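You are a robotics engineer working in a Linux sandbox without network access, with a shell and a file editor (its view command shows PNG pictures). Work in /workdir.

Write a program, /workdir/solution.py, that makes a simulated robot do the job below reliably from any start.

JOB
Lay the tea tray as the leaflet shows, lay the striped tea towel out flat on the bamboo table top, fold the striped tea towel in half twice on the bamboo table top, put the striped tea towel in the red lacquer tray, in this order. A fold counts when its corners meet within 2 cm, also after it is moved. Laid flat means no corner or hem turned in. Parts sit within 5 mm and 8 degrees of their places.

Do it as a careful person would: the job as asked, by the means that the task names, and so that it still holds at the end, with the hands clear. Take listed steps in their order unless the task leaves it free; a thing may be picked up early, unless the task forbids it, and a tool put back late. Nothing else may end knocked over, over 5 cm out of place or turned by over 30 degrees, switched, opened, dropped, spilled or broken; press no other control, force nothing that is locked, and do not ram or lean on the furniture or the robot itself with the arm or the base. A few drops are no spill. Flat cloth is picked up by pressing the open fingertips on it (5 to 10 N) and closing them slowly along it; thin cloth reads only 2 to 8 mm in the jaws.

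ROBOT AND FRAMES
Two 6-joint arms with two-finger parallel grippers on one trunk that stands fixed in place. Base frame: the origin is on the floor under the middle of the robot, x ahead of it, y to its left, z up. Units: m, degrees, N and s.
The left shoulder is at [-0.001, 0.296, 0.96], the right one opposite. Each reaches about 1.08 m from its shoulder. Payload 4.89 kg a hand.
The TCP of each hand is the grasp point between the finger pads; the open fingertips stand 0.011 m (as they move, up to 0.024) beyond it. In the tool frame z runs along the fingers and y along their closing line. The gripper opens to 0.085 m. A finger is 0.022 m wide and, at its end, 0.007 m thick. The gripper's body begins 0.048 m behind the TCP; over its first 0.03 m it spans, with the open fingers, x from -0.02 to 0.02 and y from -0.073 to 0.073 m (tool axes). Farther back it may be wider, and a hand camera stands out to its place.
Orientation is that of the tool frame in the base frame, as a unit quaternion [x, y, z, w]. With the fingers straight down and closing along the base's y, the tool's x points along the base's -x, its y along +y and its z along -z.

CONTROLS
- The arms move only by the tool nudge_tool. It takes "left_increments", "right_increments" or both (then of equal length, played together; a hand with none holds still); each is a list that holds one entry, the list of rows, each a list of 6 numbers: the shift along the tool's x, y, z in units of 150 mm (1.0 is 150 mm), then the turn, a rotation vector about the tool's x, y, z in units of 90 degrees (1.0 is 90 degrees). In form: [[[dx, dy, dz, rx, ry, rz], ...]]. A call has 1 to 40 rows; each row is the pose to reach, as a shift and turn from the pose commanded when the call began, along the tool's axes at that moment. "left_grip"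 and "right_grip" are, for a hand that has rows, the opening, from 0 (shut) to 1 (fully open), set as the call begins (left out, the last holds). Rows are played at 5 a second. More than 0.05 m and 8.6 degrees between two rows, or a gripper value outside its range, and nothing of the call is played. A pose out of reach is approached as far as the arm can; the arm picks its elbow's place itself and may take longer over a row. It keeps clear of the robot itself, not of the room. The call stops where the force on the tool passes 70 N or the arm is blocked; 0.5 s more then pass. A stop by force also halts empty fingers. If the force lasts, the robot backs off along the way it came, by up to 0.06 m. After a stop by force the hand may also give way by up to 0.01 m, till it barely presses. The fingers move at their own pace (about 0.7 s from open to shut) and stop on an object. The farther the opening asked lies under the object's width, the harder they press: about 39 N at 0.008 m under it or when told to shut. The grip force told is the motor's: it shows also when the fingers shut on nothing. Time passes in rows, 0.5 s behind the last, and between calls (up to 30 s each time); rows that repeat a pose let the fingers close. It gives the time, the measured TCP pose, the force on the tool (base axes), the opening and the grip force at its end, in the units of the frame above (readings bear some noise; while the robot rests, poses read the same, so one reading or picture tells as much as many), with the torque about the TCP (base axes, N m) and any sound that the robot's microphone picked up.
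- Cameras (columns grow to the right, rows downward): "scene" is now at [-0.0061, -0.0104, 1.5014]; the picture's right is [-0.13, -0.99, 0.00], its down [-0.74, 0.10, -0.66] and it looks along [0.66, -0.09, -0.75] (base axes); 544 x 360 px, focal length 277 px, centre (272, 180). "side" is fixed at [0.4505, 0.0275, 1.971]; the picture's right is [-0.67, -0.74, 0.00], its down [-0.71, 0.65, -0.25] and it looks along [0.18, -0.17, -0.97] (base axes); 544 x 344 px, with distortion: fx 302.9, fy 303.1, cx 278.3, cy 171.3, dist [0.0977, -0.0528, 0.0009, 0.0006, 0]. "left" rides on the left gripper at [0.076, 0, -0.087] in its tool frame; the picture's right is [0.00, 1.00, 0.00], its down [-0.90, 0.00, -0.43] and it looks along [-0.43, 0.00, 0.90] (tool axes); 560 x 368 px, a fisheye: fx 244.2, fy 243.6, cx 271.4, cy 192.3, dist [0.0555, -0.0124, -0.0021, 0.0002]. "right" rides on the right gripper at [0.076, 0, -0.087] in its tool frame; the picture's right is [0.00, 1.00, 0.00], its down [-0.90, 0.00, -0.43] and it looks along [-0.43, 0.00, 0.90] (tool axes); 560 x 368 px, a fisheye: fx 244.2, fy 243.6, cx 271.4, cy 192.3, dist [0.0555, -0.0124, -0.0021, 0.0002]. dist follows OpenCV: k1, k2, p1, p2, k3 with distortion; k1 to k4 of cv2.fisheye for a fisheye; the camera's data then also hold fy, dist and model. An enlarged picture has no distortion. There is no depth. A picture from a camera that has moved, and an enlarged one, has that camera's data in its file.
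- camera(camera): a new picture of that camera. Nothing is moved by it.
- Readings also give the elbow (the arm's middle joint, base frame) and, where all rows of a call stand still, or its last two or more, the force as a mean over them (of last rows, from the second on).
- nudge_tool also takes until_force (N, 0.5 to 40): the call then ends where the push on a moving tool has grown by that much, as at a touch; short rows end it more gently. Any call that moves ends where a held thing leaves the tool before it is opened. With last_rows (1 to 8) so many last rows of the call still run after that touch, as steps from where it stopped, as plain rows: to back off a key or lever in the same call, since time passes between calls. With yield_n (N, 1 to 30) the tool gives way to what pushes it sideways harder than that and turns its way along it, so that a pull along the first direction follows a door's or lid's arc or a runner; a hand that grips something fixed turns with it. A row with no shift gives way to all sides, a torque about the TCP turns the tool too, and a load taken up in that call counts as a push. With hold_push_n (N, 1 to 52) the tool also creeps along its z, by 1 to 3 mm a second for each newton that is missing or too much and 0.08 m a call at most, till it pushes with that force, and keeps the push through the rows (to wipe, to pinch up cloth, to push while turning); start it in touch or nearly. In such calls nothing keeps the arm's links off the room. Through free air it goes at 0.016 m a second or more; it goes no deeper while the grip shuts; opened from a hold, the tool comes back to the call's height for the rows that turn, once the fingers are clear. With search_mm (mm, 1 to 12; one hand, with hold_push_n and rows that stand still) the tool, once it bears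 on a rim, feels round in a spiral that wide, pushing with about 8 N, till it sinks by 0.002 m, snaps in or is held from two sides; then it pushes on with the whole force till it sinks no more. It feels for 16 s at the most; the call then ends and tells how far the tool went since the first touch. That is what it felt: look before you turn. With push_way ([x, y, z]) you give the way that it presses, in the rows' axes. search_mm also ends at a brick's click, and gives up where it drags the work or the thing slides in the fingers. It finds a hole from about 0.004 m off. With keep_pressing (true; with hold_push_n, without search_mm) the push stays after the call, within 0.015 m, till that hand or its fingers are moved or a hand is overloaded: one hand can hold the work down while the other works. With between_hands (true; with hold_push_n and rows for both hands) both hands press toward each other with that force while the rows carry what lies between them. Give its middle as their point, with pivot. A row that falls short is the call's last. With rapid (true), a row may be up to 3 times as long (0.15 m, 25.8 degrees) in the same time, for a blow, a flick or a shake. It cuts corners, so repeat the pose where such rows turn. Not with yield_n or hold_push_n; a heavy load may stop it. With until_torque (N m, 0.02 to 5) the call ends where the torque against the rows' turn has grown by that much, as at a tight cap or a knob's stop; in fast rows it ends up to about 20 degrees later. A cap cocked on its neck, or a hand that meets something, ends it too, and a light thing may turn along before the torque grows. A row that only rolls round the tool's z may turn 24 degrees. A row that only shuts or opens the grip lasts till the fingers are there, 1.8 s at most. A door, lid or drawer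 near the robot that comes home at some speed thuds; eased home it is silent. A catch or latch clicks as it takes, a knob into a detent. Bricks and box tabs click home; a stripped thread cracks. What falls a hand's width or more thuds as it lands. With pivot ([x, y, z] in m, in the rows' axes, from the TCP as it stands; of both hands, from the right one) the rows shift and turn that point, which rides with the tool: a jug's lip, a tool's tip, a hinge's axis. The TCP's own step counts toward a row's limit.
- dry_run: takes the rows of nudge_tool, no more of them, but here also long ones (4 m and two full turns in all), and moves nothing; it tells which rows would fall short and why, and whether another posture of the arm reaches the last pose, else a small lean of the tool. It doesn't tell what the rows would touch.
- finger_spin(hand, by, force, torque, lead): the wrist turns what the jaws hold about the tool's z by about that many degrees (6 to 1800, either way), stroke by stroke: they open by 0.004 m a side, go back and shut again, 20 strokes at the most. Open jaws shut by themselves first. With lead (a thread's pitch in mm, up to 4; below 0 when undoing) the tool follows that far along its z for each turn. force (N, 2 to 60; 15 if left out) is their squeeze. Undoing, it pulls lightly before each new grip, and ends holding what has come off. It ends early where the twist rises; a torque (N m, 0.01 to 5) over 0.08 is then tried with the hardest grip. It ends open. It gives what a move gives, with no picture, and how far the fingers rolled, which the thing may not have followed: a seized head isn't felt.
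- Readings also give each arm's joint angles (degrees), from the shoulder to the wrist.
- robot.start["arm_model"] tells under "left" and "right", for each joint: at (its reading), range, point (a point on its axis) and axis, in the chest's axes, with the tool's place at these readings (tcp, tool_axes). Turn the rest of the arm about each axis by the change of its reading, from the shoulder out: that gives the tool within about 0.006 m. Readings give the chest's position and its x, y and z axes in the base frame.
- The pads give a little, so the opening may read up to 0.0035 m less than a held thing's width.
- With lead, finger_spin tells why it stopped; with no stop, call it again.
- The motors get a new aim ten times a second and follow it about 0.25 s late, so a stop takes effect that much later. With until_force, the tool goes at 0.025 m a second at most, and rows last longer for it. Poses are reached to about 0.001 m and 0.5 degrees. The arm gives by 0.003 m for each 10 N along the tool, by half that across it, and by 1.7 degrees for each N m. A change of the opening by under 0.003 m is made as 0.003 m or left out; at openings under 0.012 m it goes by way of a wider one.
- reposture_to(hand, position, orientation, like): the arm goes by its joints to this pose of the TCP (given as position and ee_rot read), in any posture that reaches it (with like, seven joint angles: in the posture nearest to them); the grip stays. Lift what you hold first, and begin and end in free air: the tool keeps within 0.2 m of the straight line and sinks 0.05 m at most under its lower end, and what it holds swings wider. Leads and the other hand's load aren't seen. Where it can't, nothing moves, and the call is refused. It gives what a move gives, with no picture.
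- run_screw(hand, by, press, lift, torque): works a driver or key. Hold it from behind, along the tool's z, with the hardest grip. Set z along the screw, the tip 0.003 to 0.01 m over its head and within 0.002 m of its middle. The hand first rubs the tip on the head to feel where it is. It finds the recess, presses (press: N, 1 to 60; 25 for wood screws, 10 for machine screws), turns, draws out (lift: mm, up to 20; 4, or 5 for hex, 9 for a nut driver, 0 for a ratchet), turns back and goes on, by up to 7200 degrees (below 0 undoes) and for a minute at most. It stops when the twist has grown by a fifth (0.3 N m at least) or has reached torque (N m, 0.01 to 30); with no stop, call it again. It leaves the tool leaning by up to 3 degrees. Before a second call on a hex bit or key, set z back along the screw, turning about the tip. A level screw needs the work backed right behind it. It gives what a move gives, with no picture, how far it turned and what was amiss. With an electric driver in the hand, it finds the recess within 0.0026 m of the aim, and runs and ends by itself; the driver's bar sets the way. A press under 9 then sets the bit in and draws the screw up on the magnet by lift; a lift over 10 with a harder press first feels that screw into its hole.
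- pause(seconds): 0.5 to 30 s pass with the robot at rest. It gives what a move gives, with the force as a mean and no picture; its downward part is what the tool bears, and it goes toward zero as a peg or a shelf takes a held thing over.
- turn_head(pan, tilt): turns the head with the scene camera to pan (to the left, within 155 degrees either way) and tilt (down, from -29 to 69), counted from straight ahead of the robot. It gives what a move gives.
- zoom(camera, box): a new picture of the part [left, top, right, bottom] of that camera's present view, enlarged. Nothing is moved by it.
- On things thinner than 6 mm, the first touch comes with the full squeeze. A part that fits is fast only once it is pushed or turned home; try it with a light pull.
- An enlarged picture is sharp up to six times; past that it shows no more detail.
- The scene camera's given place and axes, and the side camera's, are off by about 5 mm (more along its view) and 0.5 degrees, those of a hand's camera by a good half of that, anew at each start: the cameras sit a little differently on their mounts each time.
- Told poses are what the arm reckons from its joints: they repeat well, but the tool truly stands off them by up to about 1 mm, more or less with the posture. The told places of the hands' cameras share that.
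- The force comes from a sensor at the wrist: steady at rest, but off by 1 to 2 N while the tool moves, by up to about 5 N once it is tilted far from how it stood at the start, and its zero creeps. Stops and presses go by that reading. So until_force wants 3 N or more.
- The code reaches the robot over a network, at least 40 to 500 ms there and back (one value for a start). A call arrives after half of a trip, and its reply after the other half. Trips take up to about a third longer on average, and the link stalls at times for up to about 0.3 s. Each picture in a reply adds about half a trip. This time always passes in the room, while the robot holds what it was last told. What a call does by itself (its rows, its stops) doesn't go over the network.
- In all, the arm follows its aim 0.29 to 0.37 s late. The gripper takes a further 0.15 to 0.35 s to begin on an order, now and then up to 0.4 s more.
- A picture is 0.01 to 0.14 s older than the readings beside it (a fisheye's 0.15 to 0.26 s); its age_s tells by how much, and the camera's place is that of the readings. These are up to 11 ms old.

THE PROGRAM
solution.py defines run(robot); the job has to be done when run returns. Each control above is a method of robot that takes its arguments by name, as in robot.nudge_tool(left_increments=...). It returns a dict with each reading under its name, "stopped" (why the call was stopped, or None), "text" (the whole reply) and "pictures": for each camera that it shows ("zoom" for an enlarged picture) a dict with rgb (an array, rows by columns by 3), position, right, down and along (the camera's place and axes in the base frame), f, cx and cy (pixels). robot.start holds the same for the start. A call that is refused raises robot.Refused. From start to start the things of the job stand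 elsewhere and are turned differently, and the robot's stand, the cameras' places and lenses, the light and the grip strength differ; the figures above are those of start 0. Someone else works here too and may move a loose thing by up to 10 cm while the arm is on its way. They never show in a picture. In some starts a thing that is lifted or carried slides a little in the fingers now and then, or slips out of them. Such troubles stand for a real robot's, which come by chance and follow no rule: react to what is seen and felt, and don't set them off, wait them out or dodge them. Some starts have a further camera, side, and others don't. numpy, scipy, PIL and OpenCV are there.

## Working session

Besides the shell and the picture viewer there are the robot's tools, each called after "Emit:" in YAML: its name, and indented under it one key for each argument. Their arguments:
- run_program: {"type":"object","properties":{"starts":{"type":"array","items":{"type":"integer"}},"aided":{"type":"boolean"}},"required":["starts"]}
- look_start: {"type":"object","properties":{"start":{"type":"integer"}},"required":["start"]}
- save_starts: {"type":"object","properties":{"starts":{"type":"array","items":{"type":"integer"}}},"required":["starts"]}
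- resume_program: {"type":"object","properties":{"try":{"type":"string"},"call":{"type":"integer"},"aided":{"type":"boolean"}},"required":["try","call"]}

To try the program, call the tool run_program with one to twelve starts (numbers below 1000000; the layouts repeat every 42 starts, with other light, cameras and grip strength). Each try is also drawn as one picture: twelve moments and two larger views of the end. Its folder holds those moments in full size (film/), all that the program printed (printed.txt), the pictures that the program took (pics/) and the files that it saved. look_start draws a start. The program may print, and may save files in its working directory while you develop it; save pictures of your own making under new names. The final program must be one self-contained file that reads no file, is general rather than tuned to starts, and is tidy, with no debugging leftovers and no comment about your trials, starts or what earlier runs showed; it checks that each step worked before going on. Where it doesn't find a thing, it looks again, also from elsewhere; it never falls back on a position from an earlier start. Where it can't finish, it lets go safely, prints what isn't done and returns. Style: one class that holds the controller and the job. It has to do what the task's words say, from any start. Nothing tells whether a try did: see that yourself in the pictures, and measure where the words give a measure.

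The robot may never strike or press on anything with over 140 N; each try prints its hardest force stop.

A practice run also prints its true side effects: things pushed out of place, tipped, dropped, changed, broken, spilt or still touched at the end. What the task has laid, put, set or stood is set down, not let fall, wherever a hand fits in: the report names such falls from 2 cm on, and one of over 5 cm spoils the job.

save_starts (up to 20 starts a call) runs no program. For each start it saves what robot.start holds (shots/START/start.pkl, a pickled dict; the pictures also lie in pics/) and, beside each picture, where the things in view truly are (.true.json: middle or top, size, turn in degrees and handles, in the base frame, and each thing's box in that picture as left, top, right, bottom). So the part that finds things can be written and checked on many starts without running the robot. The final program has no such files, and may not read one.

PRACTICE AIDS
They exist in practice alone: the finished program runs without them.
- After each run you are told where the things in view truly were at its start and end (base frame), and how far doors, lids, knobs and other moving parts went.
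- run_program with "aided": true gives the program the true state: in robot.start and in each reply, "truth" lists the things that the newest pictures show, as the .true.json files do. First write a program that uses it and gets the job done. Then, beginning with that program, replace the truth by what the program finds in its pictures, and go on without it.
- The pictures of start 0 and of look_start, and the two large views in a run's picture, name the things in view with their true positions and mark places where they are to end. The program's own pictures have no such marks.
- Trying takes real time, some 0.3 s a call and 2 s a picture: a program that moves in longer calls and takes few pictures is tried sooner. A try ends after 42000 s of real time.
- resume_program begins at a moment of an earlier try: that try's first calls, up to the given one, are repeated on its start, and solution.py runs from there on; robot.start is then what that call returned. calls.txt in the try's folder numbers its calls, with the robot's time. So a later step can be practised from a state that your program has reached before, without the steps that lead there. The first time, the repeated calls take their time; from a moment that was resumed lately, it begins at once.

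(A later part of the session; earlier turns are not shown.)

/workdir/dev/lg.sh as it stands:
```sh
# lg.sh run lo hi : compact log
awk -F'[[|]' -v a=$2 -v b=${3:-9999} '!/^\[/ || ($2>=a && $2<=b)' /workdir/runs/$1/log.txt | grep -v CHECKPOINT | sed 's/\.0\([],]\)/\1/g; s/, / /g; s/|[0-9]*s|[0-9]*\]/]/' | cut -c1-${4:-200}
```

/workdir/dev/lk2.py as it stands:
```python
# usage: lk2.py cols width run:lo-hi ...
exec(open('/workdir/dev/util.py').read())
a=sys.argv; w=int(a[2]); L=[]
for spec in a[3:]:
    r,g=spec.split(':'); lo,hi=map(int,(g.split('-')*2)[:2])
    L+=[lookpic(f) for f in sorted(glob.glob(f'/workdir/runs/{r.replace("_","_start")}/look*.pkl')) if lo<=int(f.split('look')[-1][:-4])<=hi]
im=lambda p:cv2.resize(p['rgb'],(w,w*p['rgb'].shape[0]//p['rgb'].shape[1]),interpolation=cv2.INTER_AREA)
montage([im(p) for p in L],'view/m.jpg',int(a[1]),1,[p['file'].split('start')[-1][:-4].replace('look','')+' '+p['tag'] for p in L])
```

Emit:
run_program:
  starts: [505,506,511,513,515,516,520,521,525,529,531,534]
  aided: true

```text
start 505: the program ran to its end; ended at 858 s after 337 calls; force stops 0; side effects: none; picture: runs/079_start505/film.png
truly, at the start (base frame, m): clay teapot middle [0.612, -0.509, 0.767], turned -91.0 degrees; teapot lid middle [0.52, -0.518, 0.754], turned 174.0 degrees; small tea cup middle [0.673, -0.272, 0.756], turned -68.0 degrees; small tea cup middle [0.524, -0.298, 0.756], turned -47.0 degrees; small tea cup middle [0.537, -0.39, 0.756], turned 178.0 degrees; striped tea towel middle [0.709, -0.121, 0.761], its own corners [[0.694, -0.012, 0.741], [0.674, -0.131, 0.741], [0.745, -0.236, 0.741], [0.816, -0.028, 0.752]], 24% lying open; bamboo table top top [0.784, -0.12, 0.74], turned -90.0 degrees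; towel tray top [0.741, 0.211, 0.744], turned -95.0 degrees; tea tray middle [0.734, -0.435, 0.751], turned -90.0 degrees; red lacquer tray middle [0.741, 0.211, 0.749], turned -95.0 degrees
truly, at the end (base frame, m): clay teapot middle [0.732, -0.495, 0.785], turned -89.0 degrees; teapot lid middle [0.733, -0.495, 0.82], turned 174.0 degrees; small tea cup middle [0.759, -0.389, 0.774], turned -68.0 degrees; small tea cup middle [0.701, -0.358, 0.774], turned -48.0 degrees; small tea cup middle [0.699, -0.418, 0.774], turned 178.0 degrees; striped tea towel middle [0.747, 0.214, 0.748], its own corners [[0.82, 0.293, 0.745], [0.82, 0.294, 0.751], [0.823, 0.292, 0.752], [0.821, 0.294, 0.753]], 26% lying open; bamboo table top top [0.784, -0.12, 0.74], turned -90.0 degrees; towel tray top [0.741, 0.211, 0.744], turned -95.0 degrees; tea tray middle [0.734, -0.435, 0.751], turned -90.0 degrees; red lacquer tray middle [0.741, 0.211, 0.749], turned -95.0 degrees

start 506: the program ran to its end; ended at 773 s after 332 calls; force stops 0; side effects: none; picture: runs/079_start506/film.png
truly, at the start (base frame, m): clay teapot middle [0.604, -0.493, 0.767], turned -87.0 degrees; teapot lid middle [0.5, -0.543, 0.754], turned -34.0 degrees; small tea cup middle [0.503, -0.316, 0.756], turned -95.0 degrees; small tea cup middle [0.572, -0.366, 0.756], turned -180.0 degrees; small tea cup middle [0.616, -0.247, 0.756], turned -159.0 degrees; striped tea towel middle [0.78, -0.132, 0.759], its own corners [[0.768, -0.011, 0.741], [0.74, -0.129, 0.742], [0.78, -0.25, 0.741], [0.836, -0.078, 0.76]], 22% lying open; bamboo table top top [0.784, -0.12, 0.74], turned -90.0 degrees; towel tray top [0.639, 0.199, 0.744], turned -103.0 degrees; red lacquer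 tray middle [0.639, 0.199, 0.749], turned -103.0 degrees
truly, at the end (base frame, m): clay teapot middle [0.733, -0.496, 0.785], turned -90.0 degrees; teapot lid middle [0.731, -0.495, 0.82], turned -34.0 degrees; small tea cup middle [0.699, -0.355, 0.774], turned -95.0 degrees; small tea cup middle [0.76, -0.386, 0.774], turned -179.0 degrees; small tea cup middle [0.701, -0.418, 0.774], turned -159.0 degrees; striped tea towel middle [0.643, 0.203, 0.748], its own corners [[0.728, 0.267, 0.745], [0.726, 0.268, 0.747], [0.729, 0.275, 0.749], [0.725, 0.273, 0.75]], 27% lying open; bamboo table top top [0.784, -0.12, 0.74], turned -90.0 degrees; towel tray top [0.639, 0.199, 0.744], turned -103.0 degrees; red lacquer tray middle [0.639, 0.199, 0.749], turned -103.0 degrees; tea tray middle [0.734, -0.435, 0.751], turned -90.0 degrees

start 511: the program ran to its end; ended at 1106 s after 460 calls; force stops 0; side effects: none; picture: runs/079_start511/film.png
truly, at the start (base frame, m): clay teapot middle [0.611, -0.481, 0.767], turned -93.0 degrees; teapot lid middle [0.524, -0.516, 0.754], turned 176.0 degrees; small tea cup middle [0.524, -0.408, 0.756], turned 121.0 degrees; small tea cup middle [0.594, -0.199, 0.756], turned -47.0 degrees; small tea cup middle [0.571, -0.313, 0.756], turned -130.0 degrees; striped tea towel middle [0.741, -0.169, 0.759], its own corners [[0.749, -0.056, 0.741], [0.702, -0.162, 0.741], [0.732, -0.285, 0.741], [0.846, -0.081, 0.741]], 27% lying open; bamboo table top top [0.784, -0.12, 0.74], turned -90.0 degrees; towel tray top [0.665, 0.193, 0.744], turned -81.0 degrees; red lacquer tray middle [0.665, 0.193, 0.749], turned -81.0 degrees
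truly, at the end (base frame, m): clay teapot middle [0.734, -0.494, 0.785], turned -90.0 degrees; teapot lid middle [0.735, -0.494, 0.82], turned 176.0 degrees; small tea cup middle [0.7, -0.419, 0.774], turned 120.0 degrees; small tea cup middle [0.701, -0.357, 0.774], turned -48.0 degrees; small tea cup middle [0.76, -0.387, 0.774], turned -130.0 degrees; striped tea towel middle [0.642, -0.128, 0.744], its own corners [[0.471, 0.022, 0.741], [0.789, 0.014, 0.741], [0.782, -0.278, 0.745], [0.473, -0.268, 0.751]], 88% lying open; bamboo table top top [0.784, -0.12, 0.74], turned -90.0 degrees; towel tray top [0.665, 0.193, 0.744], turned -81.0 degrees; red lacquer tray middle [0.665, 0.193, 0.749], turned -81.0 degrees

start 513: the program ran to its end; ended at 1048 s after 396 calls; force stops 0; side effects: none; picture: runs/079_start513/film.png
truly, at the start (base frame, m): clay teapot middle [0.602, -0.446, 0.767], turned -84.0 degrees; teapot lid middle [0.516, -0.447, 0.754], turned -68.0 degrees; small tea cup middle [0.49, -0.363, 0.756], turned -81.0 degrees; small tea cup middle [0.643, -0.216, 0.756], turned 89.0 degrees; small tea cup middle [0.526, -0.222, 0.756], turned -35.0 degrees; striped tea towel middle [0.667, -0.065, 0.761], its own corners [[0.662, 0.048, 0.741], [0.632, -0.071, 0.741], [0.688, -0.179, 0.741], [0.764, 0.014, 0.774]], 23% lying open; bamboo table top top [0.784, -0.12, 0.74], turned -90.0 degrees; towel tray top [0.696, 0.197, 0.744], turned -98.0 degrees; red lacquer tray middle [0.696, 0.197, 0.749], turned -98.0 degrees
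truly, at the end (base frame, m): clay teapot middle [0.733, -0.495, 0.785], turned -90.0 degrees; teapot lid middle [0.732, -0.495, 0.82], turned -67.0 degrees; small tea cup middle [0.7, -0.418, 0.774], turned -81.0 degrees; small tea cup middle [0.76, -0.386, 0.774], turned 88.0 degrees; small tea cup middle [0.7, -0.356, 0.774], turned -35.0 degrees; striped tea towel middle [0.698, 0.198, 0.748], its own corners [[0.778, 0.273, 0.757], [0.771, 0.274, 0.759], [0.776, 0.27, 0.746], [0.773, 0.271, 0.748]], 26% lying open; bamboo table top top [0.784, -0.12, 0.74], turned -90.0 degrees; towel tray top [0.696, 0.197, 0.744], turned -98.0 degrees; red lacquer tray middle [0.696, 0.197, 0.749], turned -98.0 degrees; tea tray middle [0.734, -0.435, 0.751], turned -90.0 degrees

start 515: the program ran to its end; ended at 1124 s after 459 calls; force stops 0; side effects: none; picture: runs/079_start515/film.png
truly, at the start (base frame, m): clay teapot middle [0.568, -0.492, 0.767], turned -92.0 degrees; teapot lid middle [0.475, -0.537, 0.754], turned 150.0 degrees; small tea cup middle [0.521, -0.37, 0.756], turned -5.0 degrees; small tea cup middle [0.493, -0.226, 0.756], turned -169.0 degrees; small tea cup middle [0.609, -0.314, 0.756], turned -73.0 degrees; striped tea towel middle [0.639, -0.099, 0.761], its own corners [[0.674, 0.008, 0.741], [0.6, -0.09, 0.741], [0.616, -0.218, 0.741], [0.745, -0.041, 0.741]], 24% lying open; bamboo table top top [0.784, -0.12, 0.74], turned -90.0 degrees; towel tray top [0.645, 0.167, 0.744], turned -83.0 degrees; red lacquer tray middle [0.645, 0.167, 0.749], turned -83.0 degrees; tea tray middle [0.734, -0.435, 0.751], turned -90.0 degrees
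truly, at the end (base frame, m): clay teapot middle [0.733, -0.496, 0.785], turned -94.0 degrees; teapot lid middle [0.735, -0.496, 0.82], turned 150.0 degrees; small tea cup middle [0.7, -0.419, 0.774], turned -5.0 degrees; small tea cup middle [0.701, -0.357, 0.774], turned -170.0 degrees; small tea cup middle [0.759, -0.389, 0.774], turned -73.0 degrees; striped tea towel middle [0.626, -0.134, 0.742], its own corners [[0.448, -0.28, 0.741], [0.8, -0.28, 0.741], [0.805, 0.012, 0.741], [0.455, 0.01, 0.741]], 98% lying open; bamboo table top top [0.784, -0.12, 0.74], turned -90.0 degrees; towel tray top [0.645, 0.167, 0.744], turned -83.0 degrees; red lacquer tray middle [0.645, 0.167, 0.749], turned -83.0 degrees; leaflet middle [0.957, -0.278, 0.873], turned -85.0 degrees

start 516: the program ran to its end; ended at 1054 s after 433 calls; force stops 1, the hardest at 70 N; side effects: none; picture: runs/079_start516/film.png
truly, at the start (base frame, m): clay teapot middle [0.595, -0.522, 0.767], turned -85.0 degrees; teapot lid middle [0.5, -0.485, 0.754], turned 109.0 degrees; small tea cup middle [0.499, -0.274, 0.756], turned -19.0 degrees; small tea cup middle [0.484, -0.382, 0.756], turned 6.0 degrees; small tea cup middle [0.602, -0.37, 0.756], turned -97.0 degrees; striped tea towel middle [0.748, -0.158, 0.758], its own corners [[0.764, -0.031, 0.741], [0.705, -0.145, 0.742], [0.754, -0.277, 0.741], [0.803, -0.103, 0.754]], 24% lying open; bamboo table top top [0.784, -0.12, 0.74], turned -90.0 degrees; towel tray top [0.649, 0.164, 0.744], turned -88.0 degrees; red lacquer tray middle [0.649, 0.164, 0.749], turned -88.0 degrees
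truly, at the end (base frame, m): clay teapot middle [0.734, -0.495, 0.785], turned -90.0 degrees; teapot lid middle [0.735, -0.495, 0.82], turned 109.0 degrees; small tea cup middle [0.701, -0.356, 0.774], turned -18.0 degrees; small tea cup middle [0.7, -0.419, 0.774], turned 6.0 degrees; small tea cup middle [0.759, -0.387, 0.774], turned -99.0 degrees; striped tea towel middle [0.634, -0.136, 0.744], its own corners [[0.51, -0.119, 0.749], [0.804, -0.262, 0.745], [0.793, 0.005, 0.743], [0.443, -0.028, 0.748]], 75% lying open; bamboo table top top [0.784, -0.12, 0.74], turned -90.0 degrees; towel tray top [0.649, 0.164, 0.744], turned -88.0 degrees; red lacquer tray middle [0.649, 0.164, 0.749], turned -88.0 degrees; leaflet middle [0.964, -0.27, 0.873], turned -94.0 degrees

start 520: the program ran to its end; ended at 1086 s after 445 calls; force stops 0; side effects: none; picture: runs/079_start520/film.png
truly, at the start (base frame, m): clay teapot middle [0.594, -0.469, 0.767], turned -88.0 degrees; teapot lid middle [0.497, -0.507, 0.754], turned -124.0 degrees; small tea cup middle [0.495, -0.425, 0.756], turned -100.0 degrees; small tea cup middle [0.528, -0.216, 0.756], turned -176.0 degrees; small tea cup middle [0.685, -0.263, 0.756], turned 53.0 degrees; striped tea towel middle [0.694, -0.056, 0.761], its own corners [[0.688, 0.054, 0.741], [0.654, -0.061, 0.742], [0.687, -0.172, 0.741], [0.7, 0.006, 0.77]], 19% lying open; bamboo table top top [0.784, -0.12, 0.74], turned -90.0 degrees; towel tray top [0.66, 0.197, 0.744], turned -88.0 degrees; red lacquer tray middle [0.66, 0.197, 0.749], turned -88.0 degrees; tea tray middle [0.734, -0.435, 0.751], turned -90.0 degrees; leaflet middle [0.925, -0.317, 0.873], turned -92.0 degrees
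truly, at the end (base frame, m): clay teapot middle [0.735, -0.494, 0.785], turned -91.0 degrees; teapot lid middle [0.735, -0.494, 0.82], turned -124.0 degrees; small tea cup middle [0.701, -0.42, 0.774], turned -100.0 degrees; small tea cup middle [0.701, -0.358, 0.774], turned -176.0 degrees; small tea cup middle [0.76, -0.388, 0.774], turned 53.0 degrees; striped tea towel middle [0.593, -0.188, 0.753], its own corners [[0.594, -0.277, 0.745], [0.672, -0.179, 0.741], [0.734, -0.036, 0.749], [0.619, -0.26, 0.748]], 30% lying open; bamboo table top top [0.784, -0.12, 0.74], turned -90.0 degrees; towel tray top [0.66, 0.197, 0.744], turned -88.0 degrees; red lacquer tray middle [0.66, 0.197, 0.749], turned -88.0 degrees

start 521: the program ran to its end; ended at 633 s after 282 calls; force stops 0; side effects: none; picture: runs/079_start521/film.png
truly, at the start (base frame, m): clay teapot middle [0.679, -0.556, 0.767], turned -101.0 degrees; teapot lid middle [0.583, -0.567, 0.754], turned 85.0 degrees; small tea cup middle [0.581, -0.428, 0.756], turned 78.0 degrees; small tea cup middle [0.705, -0.418, 0.756], turned 106.0 degrees; small tea cup middle [0.616, -0.323, 0.756], turned -90.0 degrees; striped tea towel middle [0.746, -0.121, 0.76], its own corners [[0.762, -0.004, 0.741], [0.703, -0.107, 0.742], [0.754, -0.238, 0.741], [0.842, -0.033, 0.76]], 23% lying open; bamboo table top top [0.884, -0.17, 0.74], turned -90.0 degrees; towel tray top [0.793, 0.146, 0.744], turned -102.0 degrees; red lacquer tray middle [0.793, 0.146, 0.749], turned -102.0 degrees
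truly, at the end (base frame, m): clay teapot middle [0.836, -0.544, 0.785], turned -90.0 degrees; teapot lid middle [0.835, -0.545, 0.82], turned 86.0 degrees; small tea cup middle [0.8, -0.468, 0.774], turned 79.0 degrees; small tea cup middle [0.86, -0.437, 0.774], turned 106.0 degrees; small tea cup middle [0.802, -0.407, 0.774], turned -91.0 degrees; striped tea towel middle [0.799, 0.15, 0.748], its own corners [[0.882, 0.221, 0.752], [0.884, 0.224, 0.75], [0.881, 0.216, 0.748], [0.878, 0.216, 0.745]], 26% lying open; bamboo table top top [0.884, -0.17, 0.74], turned -90.0 degrees; towel tray top [0.793, 0.146, 0.744], turned -102.0 degrees; red lacquer tray middle [0.793, 0.146, 0.749], turned -102.0 degrees; tea tray middle [0.834, -0.485, 0.751], turned -90.0 degrees

start 525: the program ran to its end; ended at 1141 s after 462 calls; force stops 1, the hardest at 81 N; side effects: none; picture: runs/079_start525/film.png
truly, at the start (base frame, m): clay teapot middle [0.506, -0.584, 0.767], turned -85.0 degrees; teapot lid middle [0.388, -0.628, 0.754], turned -165.0 degrees; small tea cup middle [0.395, -0.541, 0.756], turned -163.0 degrees; small tea cup middle [0.419, -0.425, 0.756], turned 107.0 degrees; small tea cup middle [0.521, -0.302, 0.756], turned -112.0 degrees; striped tea towel middle [0.554, -0.164, 0.76], its own corners [[0.585, -0.063, 0.741], [0.518, -0.161, 0.741], [0.548, -0.278, 0.741], [0.66, -0.086, 0.741]], 23% lying open; bamboo table top top [0.684, -0.22, 0.74], turned -90.0 degrees; towel tray top [0.555, 0.069, 0.744], turned -98.0 degrees; red lacquer tray middle [0.555, 0.069, 0.749], turned -98.0 degrees; tea tray middle [0.634, -0.535, 0.751], turned -90.0 degrees; leaflet middle [0.843, -0.333, 0.873], turned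 -84.0 degrees
truly, at the end (base frame, m): clay teapot middle [0.635, -0.595, 0.785], turned -90.0 degrees; teapot lid middle [0.635, -0.594, 0.82], turned -166.0 degrees; small tea cup middle [0.659, -0.487, 0.774], turned -163.0 degrees; small tea cup middle [0.6, -0.518, 0.774], turned 108.0 degrees; small tea cup middle [0.602, -0.456, 0.774], turned -97.0 degrees; striped tea towel middle [0.558, 0.072, 0.749], its own corners [[0.634, 0.151, 0.758], [0.639, 0.148, 0.751], [0.638, 0.143, 0.747], [0.634, 0.139, 0.745]], 26% lying open; bamboo table top top [0.684, -0.22, 0.74], turned -90.0 degrees; towel tray top [0.555, 0.069, 0.744], turned -98.0 degrees; red lacquer tray middle [0.555, 0.069, 0.749], turned -98.0 degrees; tea tray middle [0.634, -0.535, 0.751], turned -90.0 degrees

start 529: the program ran to its end; ended at 774 s after 307 calls; force stops 0; side effects: none; picture: runs/079_start529/film.png
truly, at the start (base frame, m): clay teapot middle [0.596, -0.448, 0.767], turned -88.0 degrees; teapot lid middle [0.491, -0.518, 0.754], turned -165.0 degrees; small tea cup middle [0.504, -0.354, 0.756], turned 172.0 degrees; small tea cup middle [0.482, -0.188, 0.756], turned 104.0 degrees; small tea cup middle [0.697, -0.261, 0.756], turned 10.0 degrees; striped tea towel middle [0.764, -0.144, 0.761], its own corners [[0.746, -0.033, 0.741], [0.727, -0.151, 0.741], [0.804, -0.243, 0.741], [0.865, -0.068, 0.763]], 23% lying open; towel tray top [0.656, 0.184, 0.744], turned -107.0 degrees; red lacquer tray middle [0.656, 0.184, 0.749], turned -107.0 degrees; tea tray middle [0.734, -0.435, 0.751], turned -90.0 degrees
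truly, at the end (base frame, m): clay teapot middle [0.735, -0.495, 0.785], turned -89.0 degrees; teapot lid middle [0.735, -0.495, 0.82], turned -166.0 degrees; small tea cup middle [0.7, -0.419, 0.774], turned 171.0 degrees; small tea cup middle [0.7, -0.355, 0.774], turned 104.0 degrees; small tea cup middle [0.76, -0.387, 0.774], turned 9.0 degrees; striped tea towel middle [0.66, 0.188, 0.748], its own corners [[0.746, 0.249, 0.745], [0.745, 0.253, 0.749], [0.752, 0.248, 0.749], [0.748, 0.249, 0.751]], 26% lying open; bamboo table top top [0.784, -0.12, 0.74], turned -90.0 degrees; towel tray top [0.656, 0.184, 0.744], turned -107.0 degrees; red lacquer tray middle [0.656, 0.184, 0.749], turned -107.0 degrees; tea tray middle [0.734, -0.435, 0.751], turned -90.0 degrees

start 531: the program ran to its end; ended at 1167 s after 486 calls; force stops 0; side effects: none; picture: runs/079_start531/film.png
truly, at the start (base frame, m): clay teapot middle [0.587, -0.589, 0.767], turned -121.0 degrees; teapot lid middle [0.465, -0.662, 0.754], turned -166.0 degrees; small tea cup middle [0.48, -0.55, 0.756], turned 99.0 degrees; small tea cup middle [0.543, -0.259, 0.756], turned 128.0 degrees; small tea cup middle [0.591, -0.427, 0.756], turned 79.0 degrees; striped tea towel middle [0.683, -0.184, 0.76], its own corners [[0.679, -0.062, 0.741], [0.641, -0.175, 0.741], [0.681, -0.297, 0.741], [0.739, -0.103, 0.761]], 25% lying open; bamboo table top top [0.784, -0.22, 0.74], turned -90.0 degrees; towel tray top [0.666, 0.101, 0.744], turned -99.0 degrees; red lacquer tray middle [0.666, 0.101, 0.749], turned -99.0 degrees
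truly, at the end (base frame, m): clay teapot middle [0.735, -0.595, 0.785], turned -90.0 degrees; teapot lid middle [0.736, -0.595, 0.82], turned -167.0 degrees; small tea cup middle [0.7, -0.519, 0.774], turned 99.0 degrees; small tea cup middle [0.702, -0.455, 0.774], turned 129.0 degrees; small tea cup middle [0.76, -0.489, 0.774], turned 79.0 degrees; striped tea towel middle [0.642, -0.237, 0.745], its own corners [[0.803, -0.096, 0.745], [0.498, -0.098, 0.75], [0.461, -0.37, 0.745], [0.795, -0.364, 0.741]], 82% lying open; bamboo table top top [0.784, -0.22, 0.74], turned -90.0 degrees; towel tray top [0.666, 0.101, 0.744], turned -99.0 degrees; red lacquer tray middle [0.666, 0.101, 0.749], turned -99.0 degrees

start 534: the program ran to its end; ended at 794 s after 324 calls; force stops 0; side effects: none; picture: runs/079_start534/film.png
truly, at the start (base frame, m): clay teapot middle [0.591, -0.499, 0.767], turned -91.0 degrees; teapot lid middle [0.506, -0.329, 0.754], turned -140.0 degrees; small tea cup middle [0.567, -0.203, 0.756], turned -98.0 degrees; small tea cup middle [0.667, -0.26, 0.756], turned -20.0 degrees; small tea cup middle [0.479, -0.495, 0.756], turned 4.0 degrees; striped tea towel middle [0.734, -0.082, 0.762], its own corners [[0.687, 0.036, 0.741], [0.693, -0.09, 0.741], [0.764, -0.177, 0.741], [0.78, -0.01, 0.759]], 21% lying open; towel tray top [0.622, 0.188, 0.744], turned -72.0 degrees; red lacquer tray middle [0.622, 0.188, 0.749], turned -72.0 degrees; tea tray middle [0.734, -0.435, 0.751], turned -90.0 degrees
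truly, at the end (base frame, m): clay teapot middle [0.734, -0.495, 0.785], turned -90.0 degrees; teapot lid middle [0.735, -0.495, 0.82], turned -140.0 degrees; small tea cup middle [0.7, -0.355, 0.774], turned -97.0 degrees; small tea cup middle [0.76, -0.388, 0.774], turned -20.0 degrees; small tea cup middle [0.7, -0.421, 0.774], turned 36.0 degrees; striped tea towel middle [0.623, 0.19, 0.748], its own corners [[0.664, 0.287, 0.745], [0.658, 0.288, 0.746], [0.664, 0.293, 0.748], [0.657, 0.293, 0.749]], 26% lying open; bamboo table top top [0.784, -0.12, 0.74], turned -90.0 degrees; towel tray top [0.622, 0.188, 0.744], turned -72.0 degrees; red lacquer tray middle [0.622, 0.188, 0.749], turned -72.0 degrees; tea tray middle [0.734, -0.435, 0.751], turned -90.0 degrees
```

```bash
cd /workdir; cp solution_079.py solution.py; cat dev/f5.py | head -40; python3 dev/f5.py 079 | cut -c1-900; grep -H "HEIGHT\|passed its limit\|KeyError" runs/079_*/log.txt | sed 's/runs.079_start//; s/.log.txt//' | cut -c1-160
```

```text
# compact story of each run
import re,sys,glob,ast,numpy as np
for d in sorted(glob.glob(f'/workdir/runs/{sys.argv[1]}_start*'),key=lambda d:int(d.split('start')[1])):
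    out=[]; n=0; k=None
    for l in open(d+'/log.txt'):
        m=re.match(r'\[(\d+)\|\d+s\|(\d+)\] (.*)',l)
        if m: n,t,x=int(m[1]),int(m[2]),m[3]
        else: x=l
        for a,b in (('lay_doubled','D'),('draw_over_edge','O'),('lay_flat','F'),('stroke_out','s'),('put_towel_down','p')):
            if x.startswith(a): out.append(b)
        if x.startswith('lay_tea_tray'): out.append(f'TEA@{n}')
        if x.startswith('TOWEL check'):
            k=int(x[11]); C=np.array(ast.literal_eval(re.search(r'\[\[.*\]\]',x)[0])); i={0:0,1:1,2:5}[k]
            e3,e2=(np.sort(np.linalg.norm((C[:,None]-C)[...,:j],axis=-1)[np.triu_indices(4,1)])[i] for j in (3,2))
        if x.startswith('SHEET'):
            ok='True' in x[:12]
            if k==0 and ok: out.append(f'flat@{n}')
            if k: out.append(f"{'hq'[k-1]}{e3:.0f}"+(f'/{e2:.0f}' if e3>16 else '')+('' if ok else 'X'))
        if x.startswith('Taking'): out.append(f'[{n}: {x[23:60].strip()}]')
        if x.startswith('STOP') and 'held thing' not in x: out.append(f'[STOP {n} {x[5:90]}]')
        if x.startswith('END'): out.append(f'**END@{n} {t}s**\n     ')
        if re.match(r'\w+Error|Stopped',x): out.append(x.strip()[:80])
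    print(d.split('start')[1]+':',*out)
505: TEA@92 D O F flat@153 s flat@166 O F flat@208 s flat@221 h13 h13 h13 q14 s q9 q8 q15 q8 TEA@336 **END@337 2144s**
     
506: TEA@92 D O [137: the fingers got no hold of the towel.] p [156: the fingers got no hold of the towel.] p O F flat@206 h8 h8 h8 h8 q7 s q7 q7 q12 q9 TEA@331 **END@332 2016s**
     
511: TEA@92 [104: the towel has left the fingers.] p D p D O D O D p D p D O D O F D O D O F O KeyError: 'time'
513: TEA@92 D O D p D O F flat@215 O F flat@257 s flat@270 h3 h4 h4 h5 q12 s q11 q12 q12 q14 TEA@395 **END@396 2617s**
     
515: TEA@104 D p D p p p p p D O F flat@308 O F flat@350 s s flat@371 D p D O F flat@459 KeyError: 'time'
516: TEA@92 D O D O D O D p D O D O D O F D [STOP 363 stopped in row 1 (right hand): the force on the tool passed its limit at 70 N (the re] O F flat@399 D O KeyError: 'time'
520: TEA@92 D O D O F flat@185 s flat@198 O F flat@240 s flat@253 h26/24X [271: the fold came out uneven.] p p p p p D O [386: the towel has left the fingers.] p D p p KeyError: 'time'
521: TEA@92 D O F flat@153 s flat@166 h11 h12 h10 q9 s q9 q8 q19/13 q11 TEA@281 **END@282 1628s**
     
525: TEA@92 D O F flat@153 h3 h3 h7 q9X [210: the fold came out uneven.] p p D O [STOP 264 stopped in row 2 (right hand): the force on the tool passed its limit at 81 N (the re] F flat@284 O F flat@326 h7 h5 h11 q16/6 s q13 q11 q13 q13 q13 q18/12 TEA@461 **END@462 2857s**
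     
529: TEA@88 D O F flat@149 O F flat@191 h7 h7 h6 q10 s q10 q10 q17/10 q9 TEA@306 **END@307 2019s**
     
531: TEA@92 D O F flat@153 s flat@166 h6 h6 h7 q13 s q13 q13 q13 q305/305X [275: the towel came to lie untidily in the] p p [322: the fingers got no hold of the towel.] p p p p D O D O D O KeyError: 'time'
534: TEA@104 D O F flat@165 s flat@178 h8 h7 h7 h7 h7 q7 s q7 q7 q16 q16/11 q10 TEA@323 **END@324 1853s**
     
505:[155|376s|901] HEIGHT seen 4.9 true 4.0 corner [0.805400013923645, -0.2727000117301941] off [0.0046, 0.0037]
505:[168|412s|975] HEIGHT seen 4.2 true 4.0 corner [0.8048999905586243, -0.27300000190734863] off [0.0051, 0.004]
505:[210|523s|1313] HEIGHT seen 2.7 true 1.0 corner [0.8098999857902527, -0.26100000739097595] off [0.0021, 0.003]
505:[223|558s|1379] HEIGHT seen 2.3 true 1.0 corner [0.8100000023841858, -0.2612000107765198] off [0.002, 0.0032]
506:[208|476s|1269] HEIGHT seen 2.4 true 1.0 corner [0.8148999810218811, -0.2696000039577484] off [-0.0009, -0.0014]
511:    if time.time()-S.t0>LIMIT and size.prod()>.1: raise KeyError('time')
511:KeyError: 'time'
513:[217|562s|1512] HEIGHT seen 9.8 true 14.0 corner [0.8083000183105469, -0.2703999876976013] off [-0.0043, 0.0014]
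513:[259|680s|1845] HEIGHT seen 1.6 true 1.0 corner [0.8123999834060669, -0.2696000039577484] off [0.0016, 0.0016]
513:[272|715s|1903] HEIGHT seen 2.2 true 1.0 corner [0.8119000196456909, -0.2685000002384186] off [0.0011, 0.0005]
515:[310|746s|2183] HEIGHT seen 8.6 true 11.0 corner [0.7946000099182129, -0.3098999857902527] off [-0.0056, 0.0039]
515:[352|851s|2431] HEIGHT seen 4.4 true 2.0 corner [0.8082000017166138, -0.2881999909877777] off [-0.0232, 0.0192]
515:[373|902s|2529] HEIGHT seen 3.7 true 1.0 corner [0.8119999766349792, -0.28940001130104065] off [-0.024, 0.0204]
515:    if time.time()-S.t0>LIMIT and size.prod()>.1: raise KeyError('time')
515:KeyError: 'time'
516:[363|883s|2679] STOP stopped in row 1 (right hand): the force on the tool passed its limit at 70 N (the readings are from after the stop); the commanded pos
516:[401|968s|2894] HEIGHT seen 2.2 true 6.0 corner [0.8136000037193298, -0.289000004529953] off [0.0034, 0.0]
516:    if time.time()-S.t0>LIMIT and size.prod()>.1: raise KeyError('time')
516:KeyError: 'time'
520:[187|421s|1080] HEIGHT seen 3.3 true 1.0 corner [0.8012999892234802, -0.27570000290870667] off [-0.0023, 0.0017]
520:[200|453s|1137] HEIGHT seen 3.3 true 1.0 corner [0.8011999726295471, -0.27570000290870667] off [-0.0022, 0.0017]
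520:[242|558s|1482] HEIGHT seen 1.7 true 1.0 corner [0.8008000254631042, -0.25029999017715454] off [-0.0008, 0.0023]
520:[255|589s|1548] HEIGHT seen 1.8 true 1.0 corner [0.8007000088691711, -0.25] off [-0.0007, 0.002]
520:    if time.time()-S.t0>LIMIT and size.prod()>.1: raise KeyError('time')
520:KeyError: 'time'
521:[155|331s|740] HEIGHT seen 0.0 true 1.0 corner [0.9179999828338623, -0.3262999951839447] off [-0.0, 0.0013]
521:[168|362s|795] HEIGHT seen 0.0 true 1.0 corner [0.9165999889373779, -0.32580000162124634] off [0.0014, 0.0008]
525:[155|354s|779] HEIGHT seen 0.9 true 1.0 corner [0.7111999988555908, -0.3824999928474426] off [-0.0002, -0.0035]
525:[264|648s|1789] STOP stopped in row 2 (right hand): the force on the tool passed its limit at 81 N (the readings are from after the stop); the commanded pos
525:[286|696s|1919] HEIGHT seen 2.4 true 5.0 corner [0.7315999865531921, -0.35040000081062317] off [-0.0016, -0.0006]
525:[328|803s|2162] HEIGHT seen 0.6 true 1.0 corner [0.710099995136261, -0.38760000467300415] off [0.0009, -0.0024]
529:[151|363s|872] HEIGHT seen 2.2 true 5.0 corner [0.8141999840736389, -0.2858999967575073] off [-0.0002, 0.0029]
529:[193|477s|1252] HEIGHT seen 1.9 true 1.0 corner [0.8003000020980835, -0.2989000082015991] off [-0.0003, 0.0009]
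531:[155|345s|754] HEIGHT seen 2.1 true 2.0 corner [0.8188999891281128, -0.37940001487731934] off [0.0011, 0.0024]
531:[168|377s|834] HEIGHT seen 1.4 true 2.0 corner [0.8179000020027161, -0.3790999948978424] off [0.0021, 0.0021]
531:    if time.time()-S.t0>LIMIT and size.prod()>.1: raise KeyError('time')
531:KeyError: 'time'
534:[167|390s|819] HEIGHT seen 1.2 true 1.0 corner [0.8101999759674072, -0.27950000762939453] off [0.0008, -0.0015]
534:[180|423s|896] HEIGHT seen 1.3 true 1.0 corner [0.8104000091552734, -0.27950000762939453] off [0.0006, -0.0015]
```

```bash
cd /workdir; sh dev/lg.sh 079_start531 240 290 260; python3 dev/lk2.py 4 400 079_start531:245-276
```

```text
[240] STOP stopped in row 12 (left hand): the held thing left the tool; the commanded pose is now the measured one
[244] TOWEL check2 [[80 530 3] [81 523 1] [81 534 7] [79 533 4]] 0.26 0.755 [0.0853 0.0853]
[244] SHEET True ([179 150 178 152] 0.0015 [2 2 5 2]) area 1.036
[250] STOP stopped in row 12 (left hand): the held thing left the tool; the commanded pose is now the measured one
[254] TOWEL check2 [[-23 535 -6] [-23 529 -8] [-24 539 0] [-25 538 -5]] 0.25 0.755 [0.0853 0.0853]
[254] SHEET True ([178 150 174 150] 0.0014 [2 3 5 0]) area 1.022
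[256] find_red_tray [] -> [[0.6683 0.0991] -8.6371]
[266] TOWEL faces [[-25 530 -10] [-17 520 -24] [-21 506 11] [-28 527 -10]] 0.24 0.762 [0.0024 0.0853]
[266]    tips [[-5 517 8] [48 190 262]] [[0.8 -0.5 5.8] [0.3 0.2 0.2]]
[269] TOWEL carry [[58 670 1] [70 722 10] [282 863 20] [64 692 1]] 0.32 0.79 [0.0024 0.0853]
[270] TOWEL laid [[58 670 1] [70 722 10] [282 863 20] [64 692 1]] 0.32 0.79 [0.0024 0.0853]
[270]    tips [[291 848 17] [48 190 262]] [[-1.1 -0.2 -0.8] [-0.2 -0.2 -0.1]]
[275] TOWEL check2 [[58 670 1] [70 722 9] [286 872 5] [64 692 1]] 0.32 0.791 [0.0224 0.0853]
[275] SHEET False ([200 324 85 274] 0.0201 [33 17 33 1]) area 1.282
Taking the towel anew: the towel came to lie untidily in the tray.
[275] put_towel_down [] -> None
[285] TOWEL check0 [[58 670 1] [70 722 9] [286 872 5] [64 692 1]] 0.32 0.791 [0.0224 0.0853]
[285] SHEET False None area 0.264
Taking the towel anew: the fingers got no hold of the towel.
Traceback (most recent call last):
  File "solution.py" line 1930 in run
    s.work(); s.log('END')
    ~~~~~~^^
  File "solution.py" line 1783 in work
    step()
    ~~~~^^
  File "solution.py" line 1765 in put_towel_away
    flat = self.spread_towel(lying)
  File "solution.py" line 1423 in spread_towel
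    sheet = lies_as(view TOWEL 0.012 0.035)
  File "solution.py" line 1904 in lies_as
    if time.time()-S.t0>LIMIT and size.prod()>.1: raise KeyError('time')
                                                  ^^^^^^^^^^^^^^^^^^^^^^
KeyError: 'time'
Traceback (most recent call last):
  File "/workdir/dev/lk2.py", line 8, in <module>
    montage([im(p) for p in L],'view/m.jpg',int(a[1]),1,[p['file'].split('start')[-1][:-4].replace('look','')+' '+p['tag'] for p in L])
    ~~~~~~~^^^^^^^^^^^^^^^^^^^^^^^^^^^^^^^^^^^^^^^^^^^^^^^^^^^^^^^^^^^^^^^^^^^^^^^^^^^^^^^^^^^^^^^^^^^^^^^^^^^^^^^^^^^^^^^^^^^^^^^^^^^^
  File "/workdir/dev/montage.py", line 5, in montage
    w=int(max(i.width for i in ims)*scale);h=int(max(i.height for i in ims)*scale)
          ~~~^^^^^^^^^^^^^^^^^^^^^^
ValueError: max() iterable argument is empty
```

View /workdir/view/m.jpg

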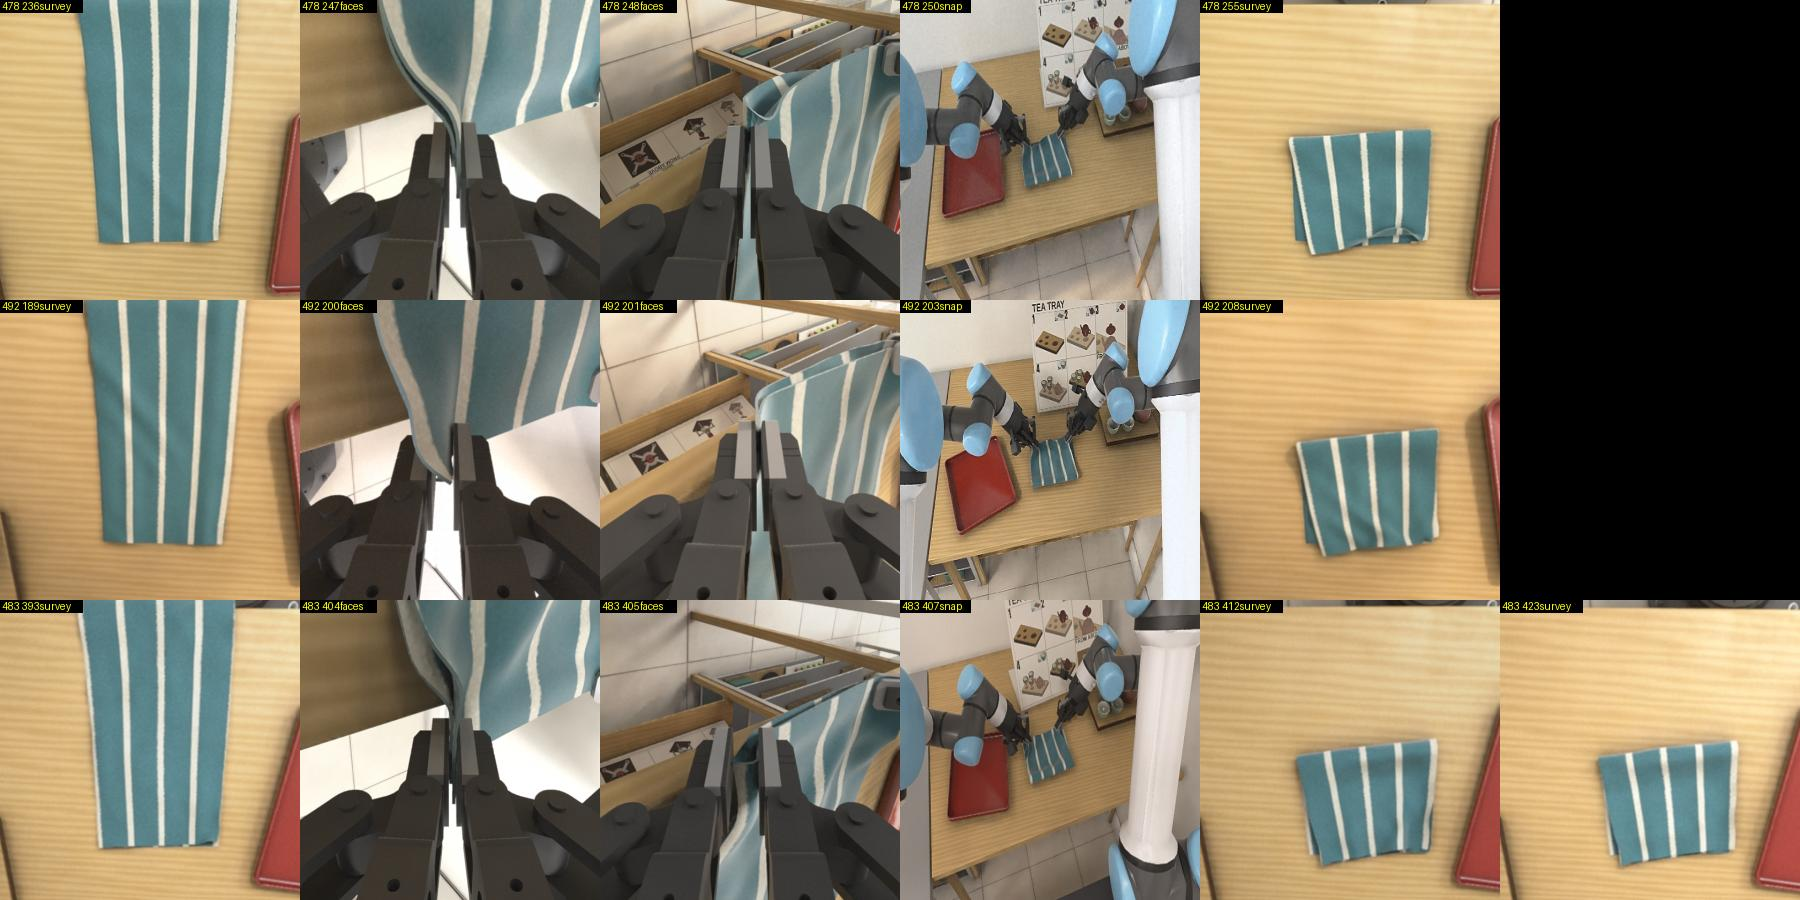

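```bash
cd /workdir; cat dev/lk2.py; ls runs/079_start531 | tr '\n' ' ' | cut -c1-1500
```

```text
# usage: lk2.py cols width run:lo-hi ...
exec(open('/workdir/dev/util.py').read())
a=sys.argv; w=int(a[2]); L=[]
for spec in a[3:]:
    r,g=spec.split(':'); lo,hi=map(int,(g.split('-')*2)[:2])
    L+=[lookpic(f) for f in sorted(glob.glob(f'/workdir/runs/{r.replace("_","_start")}/look*.pkl')) if lo<=int(f.split('look')[-1][:-4])<=hi]
im=lambda p:cv2.resize(p['rgb'],(w,w*p['rgb'].shape[0]//p['rgb'].shape[1]),interpolation=cv2.INTER_AREA)
montage([im(p) for p in L],'view/m.jpg',int(a[1]),1,[p['file'].split('start')[-1][:-4].replace('look','')+' '+p['tag'] for p in L])
calls.txt film film.png log.txt look003.pkl look005.pkl look007.pkl look009.pkl look011.pkl look013.pkl look015.pkl look017.pkl look026.pkl look028.pkl look030.pkl look032.pkl look041.pkl look043.pkl look045.pkl look047.pkl look056.pkl look058.pkl look060.pkl look062.pkl look071.pkl look073.pkl look075.pkl look077.pkl look086.pkl look088.pkl look090.pkl look092.pkl look095.pkl look097.pkl look104.pkl look106.pkl look108.pkl look113.pkl look120.pkl look122.pkl look124.pkl look129.pkl look136.pkl look138.pkl look140.pkl look142.pkl look153.pkl look155.pkl look166.pkl look168.pkl look175.pkl look177.pkl look178.pkl look179.pkl look184.pkl look194.pkl look204.pkl look215.pkl look216.pkl look218.pkl look223.pkl look234.pkl look244.pkl look254.pkl look256.pkl look266.pkl look269.pkl look270.pkl look275.pkl look277.pkl look279.pkl look281.pkl look283.pkl look285.pkl look307.pkl look325.pkl look327.pkl look348.pkl look376.pkl look390.pkl look397.pkl look399.pkl look401.pkl look406.pkl look413.pkl look415.pkl look417.pkl look422.pkl look429.pkl look431.pkl look433.pkl look438.pkl look445.pkl look447.pkl look449.pkl look454.pkl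 look461.pkl look463.pkl look465.pkl look470.pkl look477.pkl look479.pkl look481.pkl look486.pkl pics printed.txt solution.py state097.pkl state113.pkl state129.pkl state153.pkl state166.pkl state184.pkl state194.pkl state204.pkl state223.pkl state234.pkl state244.pkl state254.pkl state275.pkl state285.pkl state307.pkl state327.pkl state348.pkl state376.pkl state
```

```bash
cd /workdir; python3 dev/lk2.py 4 400 079_531:244-390; sed -n '/^\[275|/,/^\[397|/p' runs/079_start531/log.txt | cut -c1-220
```

```text
[275|641s|1638] TOWEL check2 [[58, 670, 1], [70, 722, 9], [286, 872, 5], [64, 692, 1]] 0.32 0.791 [0.0224, 0.0853]
[275|641s|1638] SHEET False ([200.0, 324.0, 85.0, 274.0], 0.0201, [33.0, 17.0, 33.0, 1.0]) area 1.282
[275|641s|1638] CHECKPOINT 275 
Taking the towel anew: the towel came to lie untidily in the tray.
[275|641s|1638] put_towel_down [] -> None
[285|651s|1647] TOWEL check0 [[58, 670, 1], [70, 722, 9], [286, 872, 5], [64, 692, 1]] 0.32 0.791 [0.0224, 0.0853]
[285|651s|1647] SHEET False None area 0.264
[285|651s|1647] CHECKPOINT 285 
[291|670s|1717] pinch {'left': [0.679, 0.1152, 0.7649, 45.0, 0.0, 0.0]}  [0.0035]
[291|670s|1717] take_outermost ['view', 45, 0.035] -> left
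[298|692s|1793] pinch {'left': [0.6025, 0.0612, 0.7649, -45.0, 0.0, -0.0]}  [0.0019]
[298|692s|1793] take_outermost ['view', 135, 0.035] -> left
[302|703s|1839] STOP stopped in row 23 (left hand): the held thing left the tool; the commanded pose is now the measured one
[302|703s|1839] SHORT left [0.547, -0.3093, 0.7797, -44.9224, 0.0, 0.0] [0.75, -0.1007, 1.2449, -44.7925, 23.6863, -18.2876] [] [ 27.  40.  33. 102.  84. -17.]
[304|707s|1843] put_towel_down [] -> None
[307|713s|1847] TOWEL check0 [[275, 576, 1], [268, 562, 1], [275, 634, 3], [335, 640, 1]] 0.21 0.803 [0.0508, 0.0853]
[307|713s|1847] SHEET False ([116.0, 173.0, 172.0, 181.0], 0.009, [5.0, 21.0, 9.0, 32.0]) area 0.221
[307|713s|1847] CHECKPOINT 307 
[322|746s|1887] pinch {'left': [0.8085, 0.0094, 0.7665, 15.0, 9.6593, 2.5882]} retry [0.0505]
Taking the towel anew: the fingers got no hold of the towel.
[322|746s|1887] put_towel_down [] -> None
[325|753s|1891] find_red_tray [] -> [[0.6685, 0.0991], -8.5308]
[327|756s|1894] TOWEL check0 [[275, 576, 1], [268, 562, 1], [275, 634, 3], [335, 640, 1]] 0.21 0.803 [0.0505, 0.0853]
[327|756s|1894] SHEET False ([117.0, 171.0, 171.0, 180.0], 0.0097, [5.0, 20.0, 9.0, 32.0]) area 0.219
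[327|756s|1894] CHECKPOINT 327 
[338|780s|1955] pinch {'left': [0.8045, 0.0128, 0.7649, 0.0, 0.0, 0.0]} retry [0.0019]
[338|780s|1955] take_outermost ['view', 45, 0.01] -> left
[345|800s|2021] put_towel_down [] -> None
[348|807s|2025] TOWEL check0 [[277, 473, 1], [300, 563, 1], [292, 446, 2], [148, 385, 6]] 0.28 0.797 [0.0505, 0.0853]
[348|807s|2025] SHEET False ([118.0, 228.0, 137.0, 313.0], 0.0227, [32.0, 12.0, 4.0, 24.0]) area 0.279
[348|807s|2025] CHECKPOINT 348 
[353|823s|2070] pinch {'right': [0.718, -0.1427, 0.7649, 45.0, 0.0, 0.0]}  [0.0032]
[353|823s|2070] take_outermost ['view', 45, 0.035] -> right
[360|840s|2116] pinch {'right': [0.592, -0.2267, 0.7649, -45.0, 0.0, -0.0]}  [0.0065]
[360|840s|2116] take_outermost ['view', 135, 0.035] -> right
[367|859s|2177] pinch {'right': [0.703, -0.2117, 0.7649, -45.0, 0.0, -0.0]}  [0.0032]
[367|859s|2177] take_outermost ['view', -45, 0.035] -> right
[374|878s|2241] put_towel_down [] -> None
[376|881s|2243] TOWEL check0 [[113, 295, 7], [208, 383, 3], [165, 326, 26], [248, 446, 10]] 0.24 0.787 [0.0505, 0.0853]
[376|881s|2243] SHEET False ([105.0, 235.0, 178.0, 168.0], 0.0133, [7.0, 26.0, 11.0, 25.0]) area 0.248
[376|881s|2243] CHECKPOINT 376 
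[381|892s|2268] pinch {'right': [0.676, -0.2372, 0.7649, 45.0, 0.0, 0.0]}  [0.0024]
[381|892s|2268] take_outermost ['view', 45, 0.01] -> right
[388|912s|2322] put_towel_down [] -> None
[390|915s|2324] TOWEL check0 [[218, 345, 1], [229, 587, 1], [248, 386, 2], [63, 279, 15]] 0.41 0.778 [0.0505, 0.0853]
[390|915s|2324] SHEET False ([216.0, 88.0, 286.0, 445.0], 0.0246, [20.0, 3.0, 8.0, 67.0]) area 0.420
[390|915s|2324] CHECKPOINT 390 
[395|933s|2377] pinch {'left': [0.6897, -0.1276, 0.7665, -130.9071, -6.5484, -7.5577], 'right': [0.5213, -0.3959, 0.7665, 35.5839, 8.1326, 5.8189]}  [0.0043, 0.0065]
[395|933s|2377] take_ends ['view'] -> True
[397|936s|2393] TOWEL carry [[265, 447, 133], [254, 671, 296], [284, 593, 145], [270, 363, 351]] 0.23 1.091 [0.0043, 0.0035]
```

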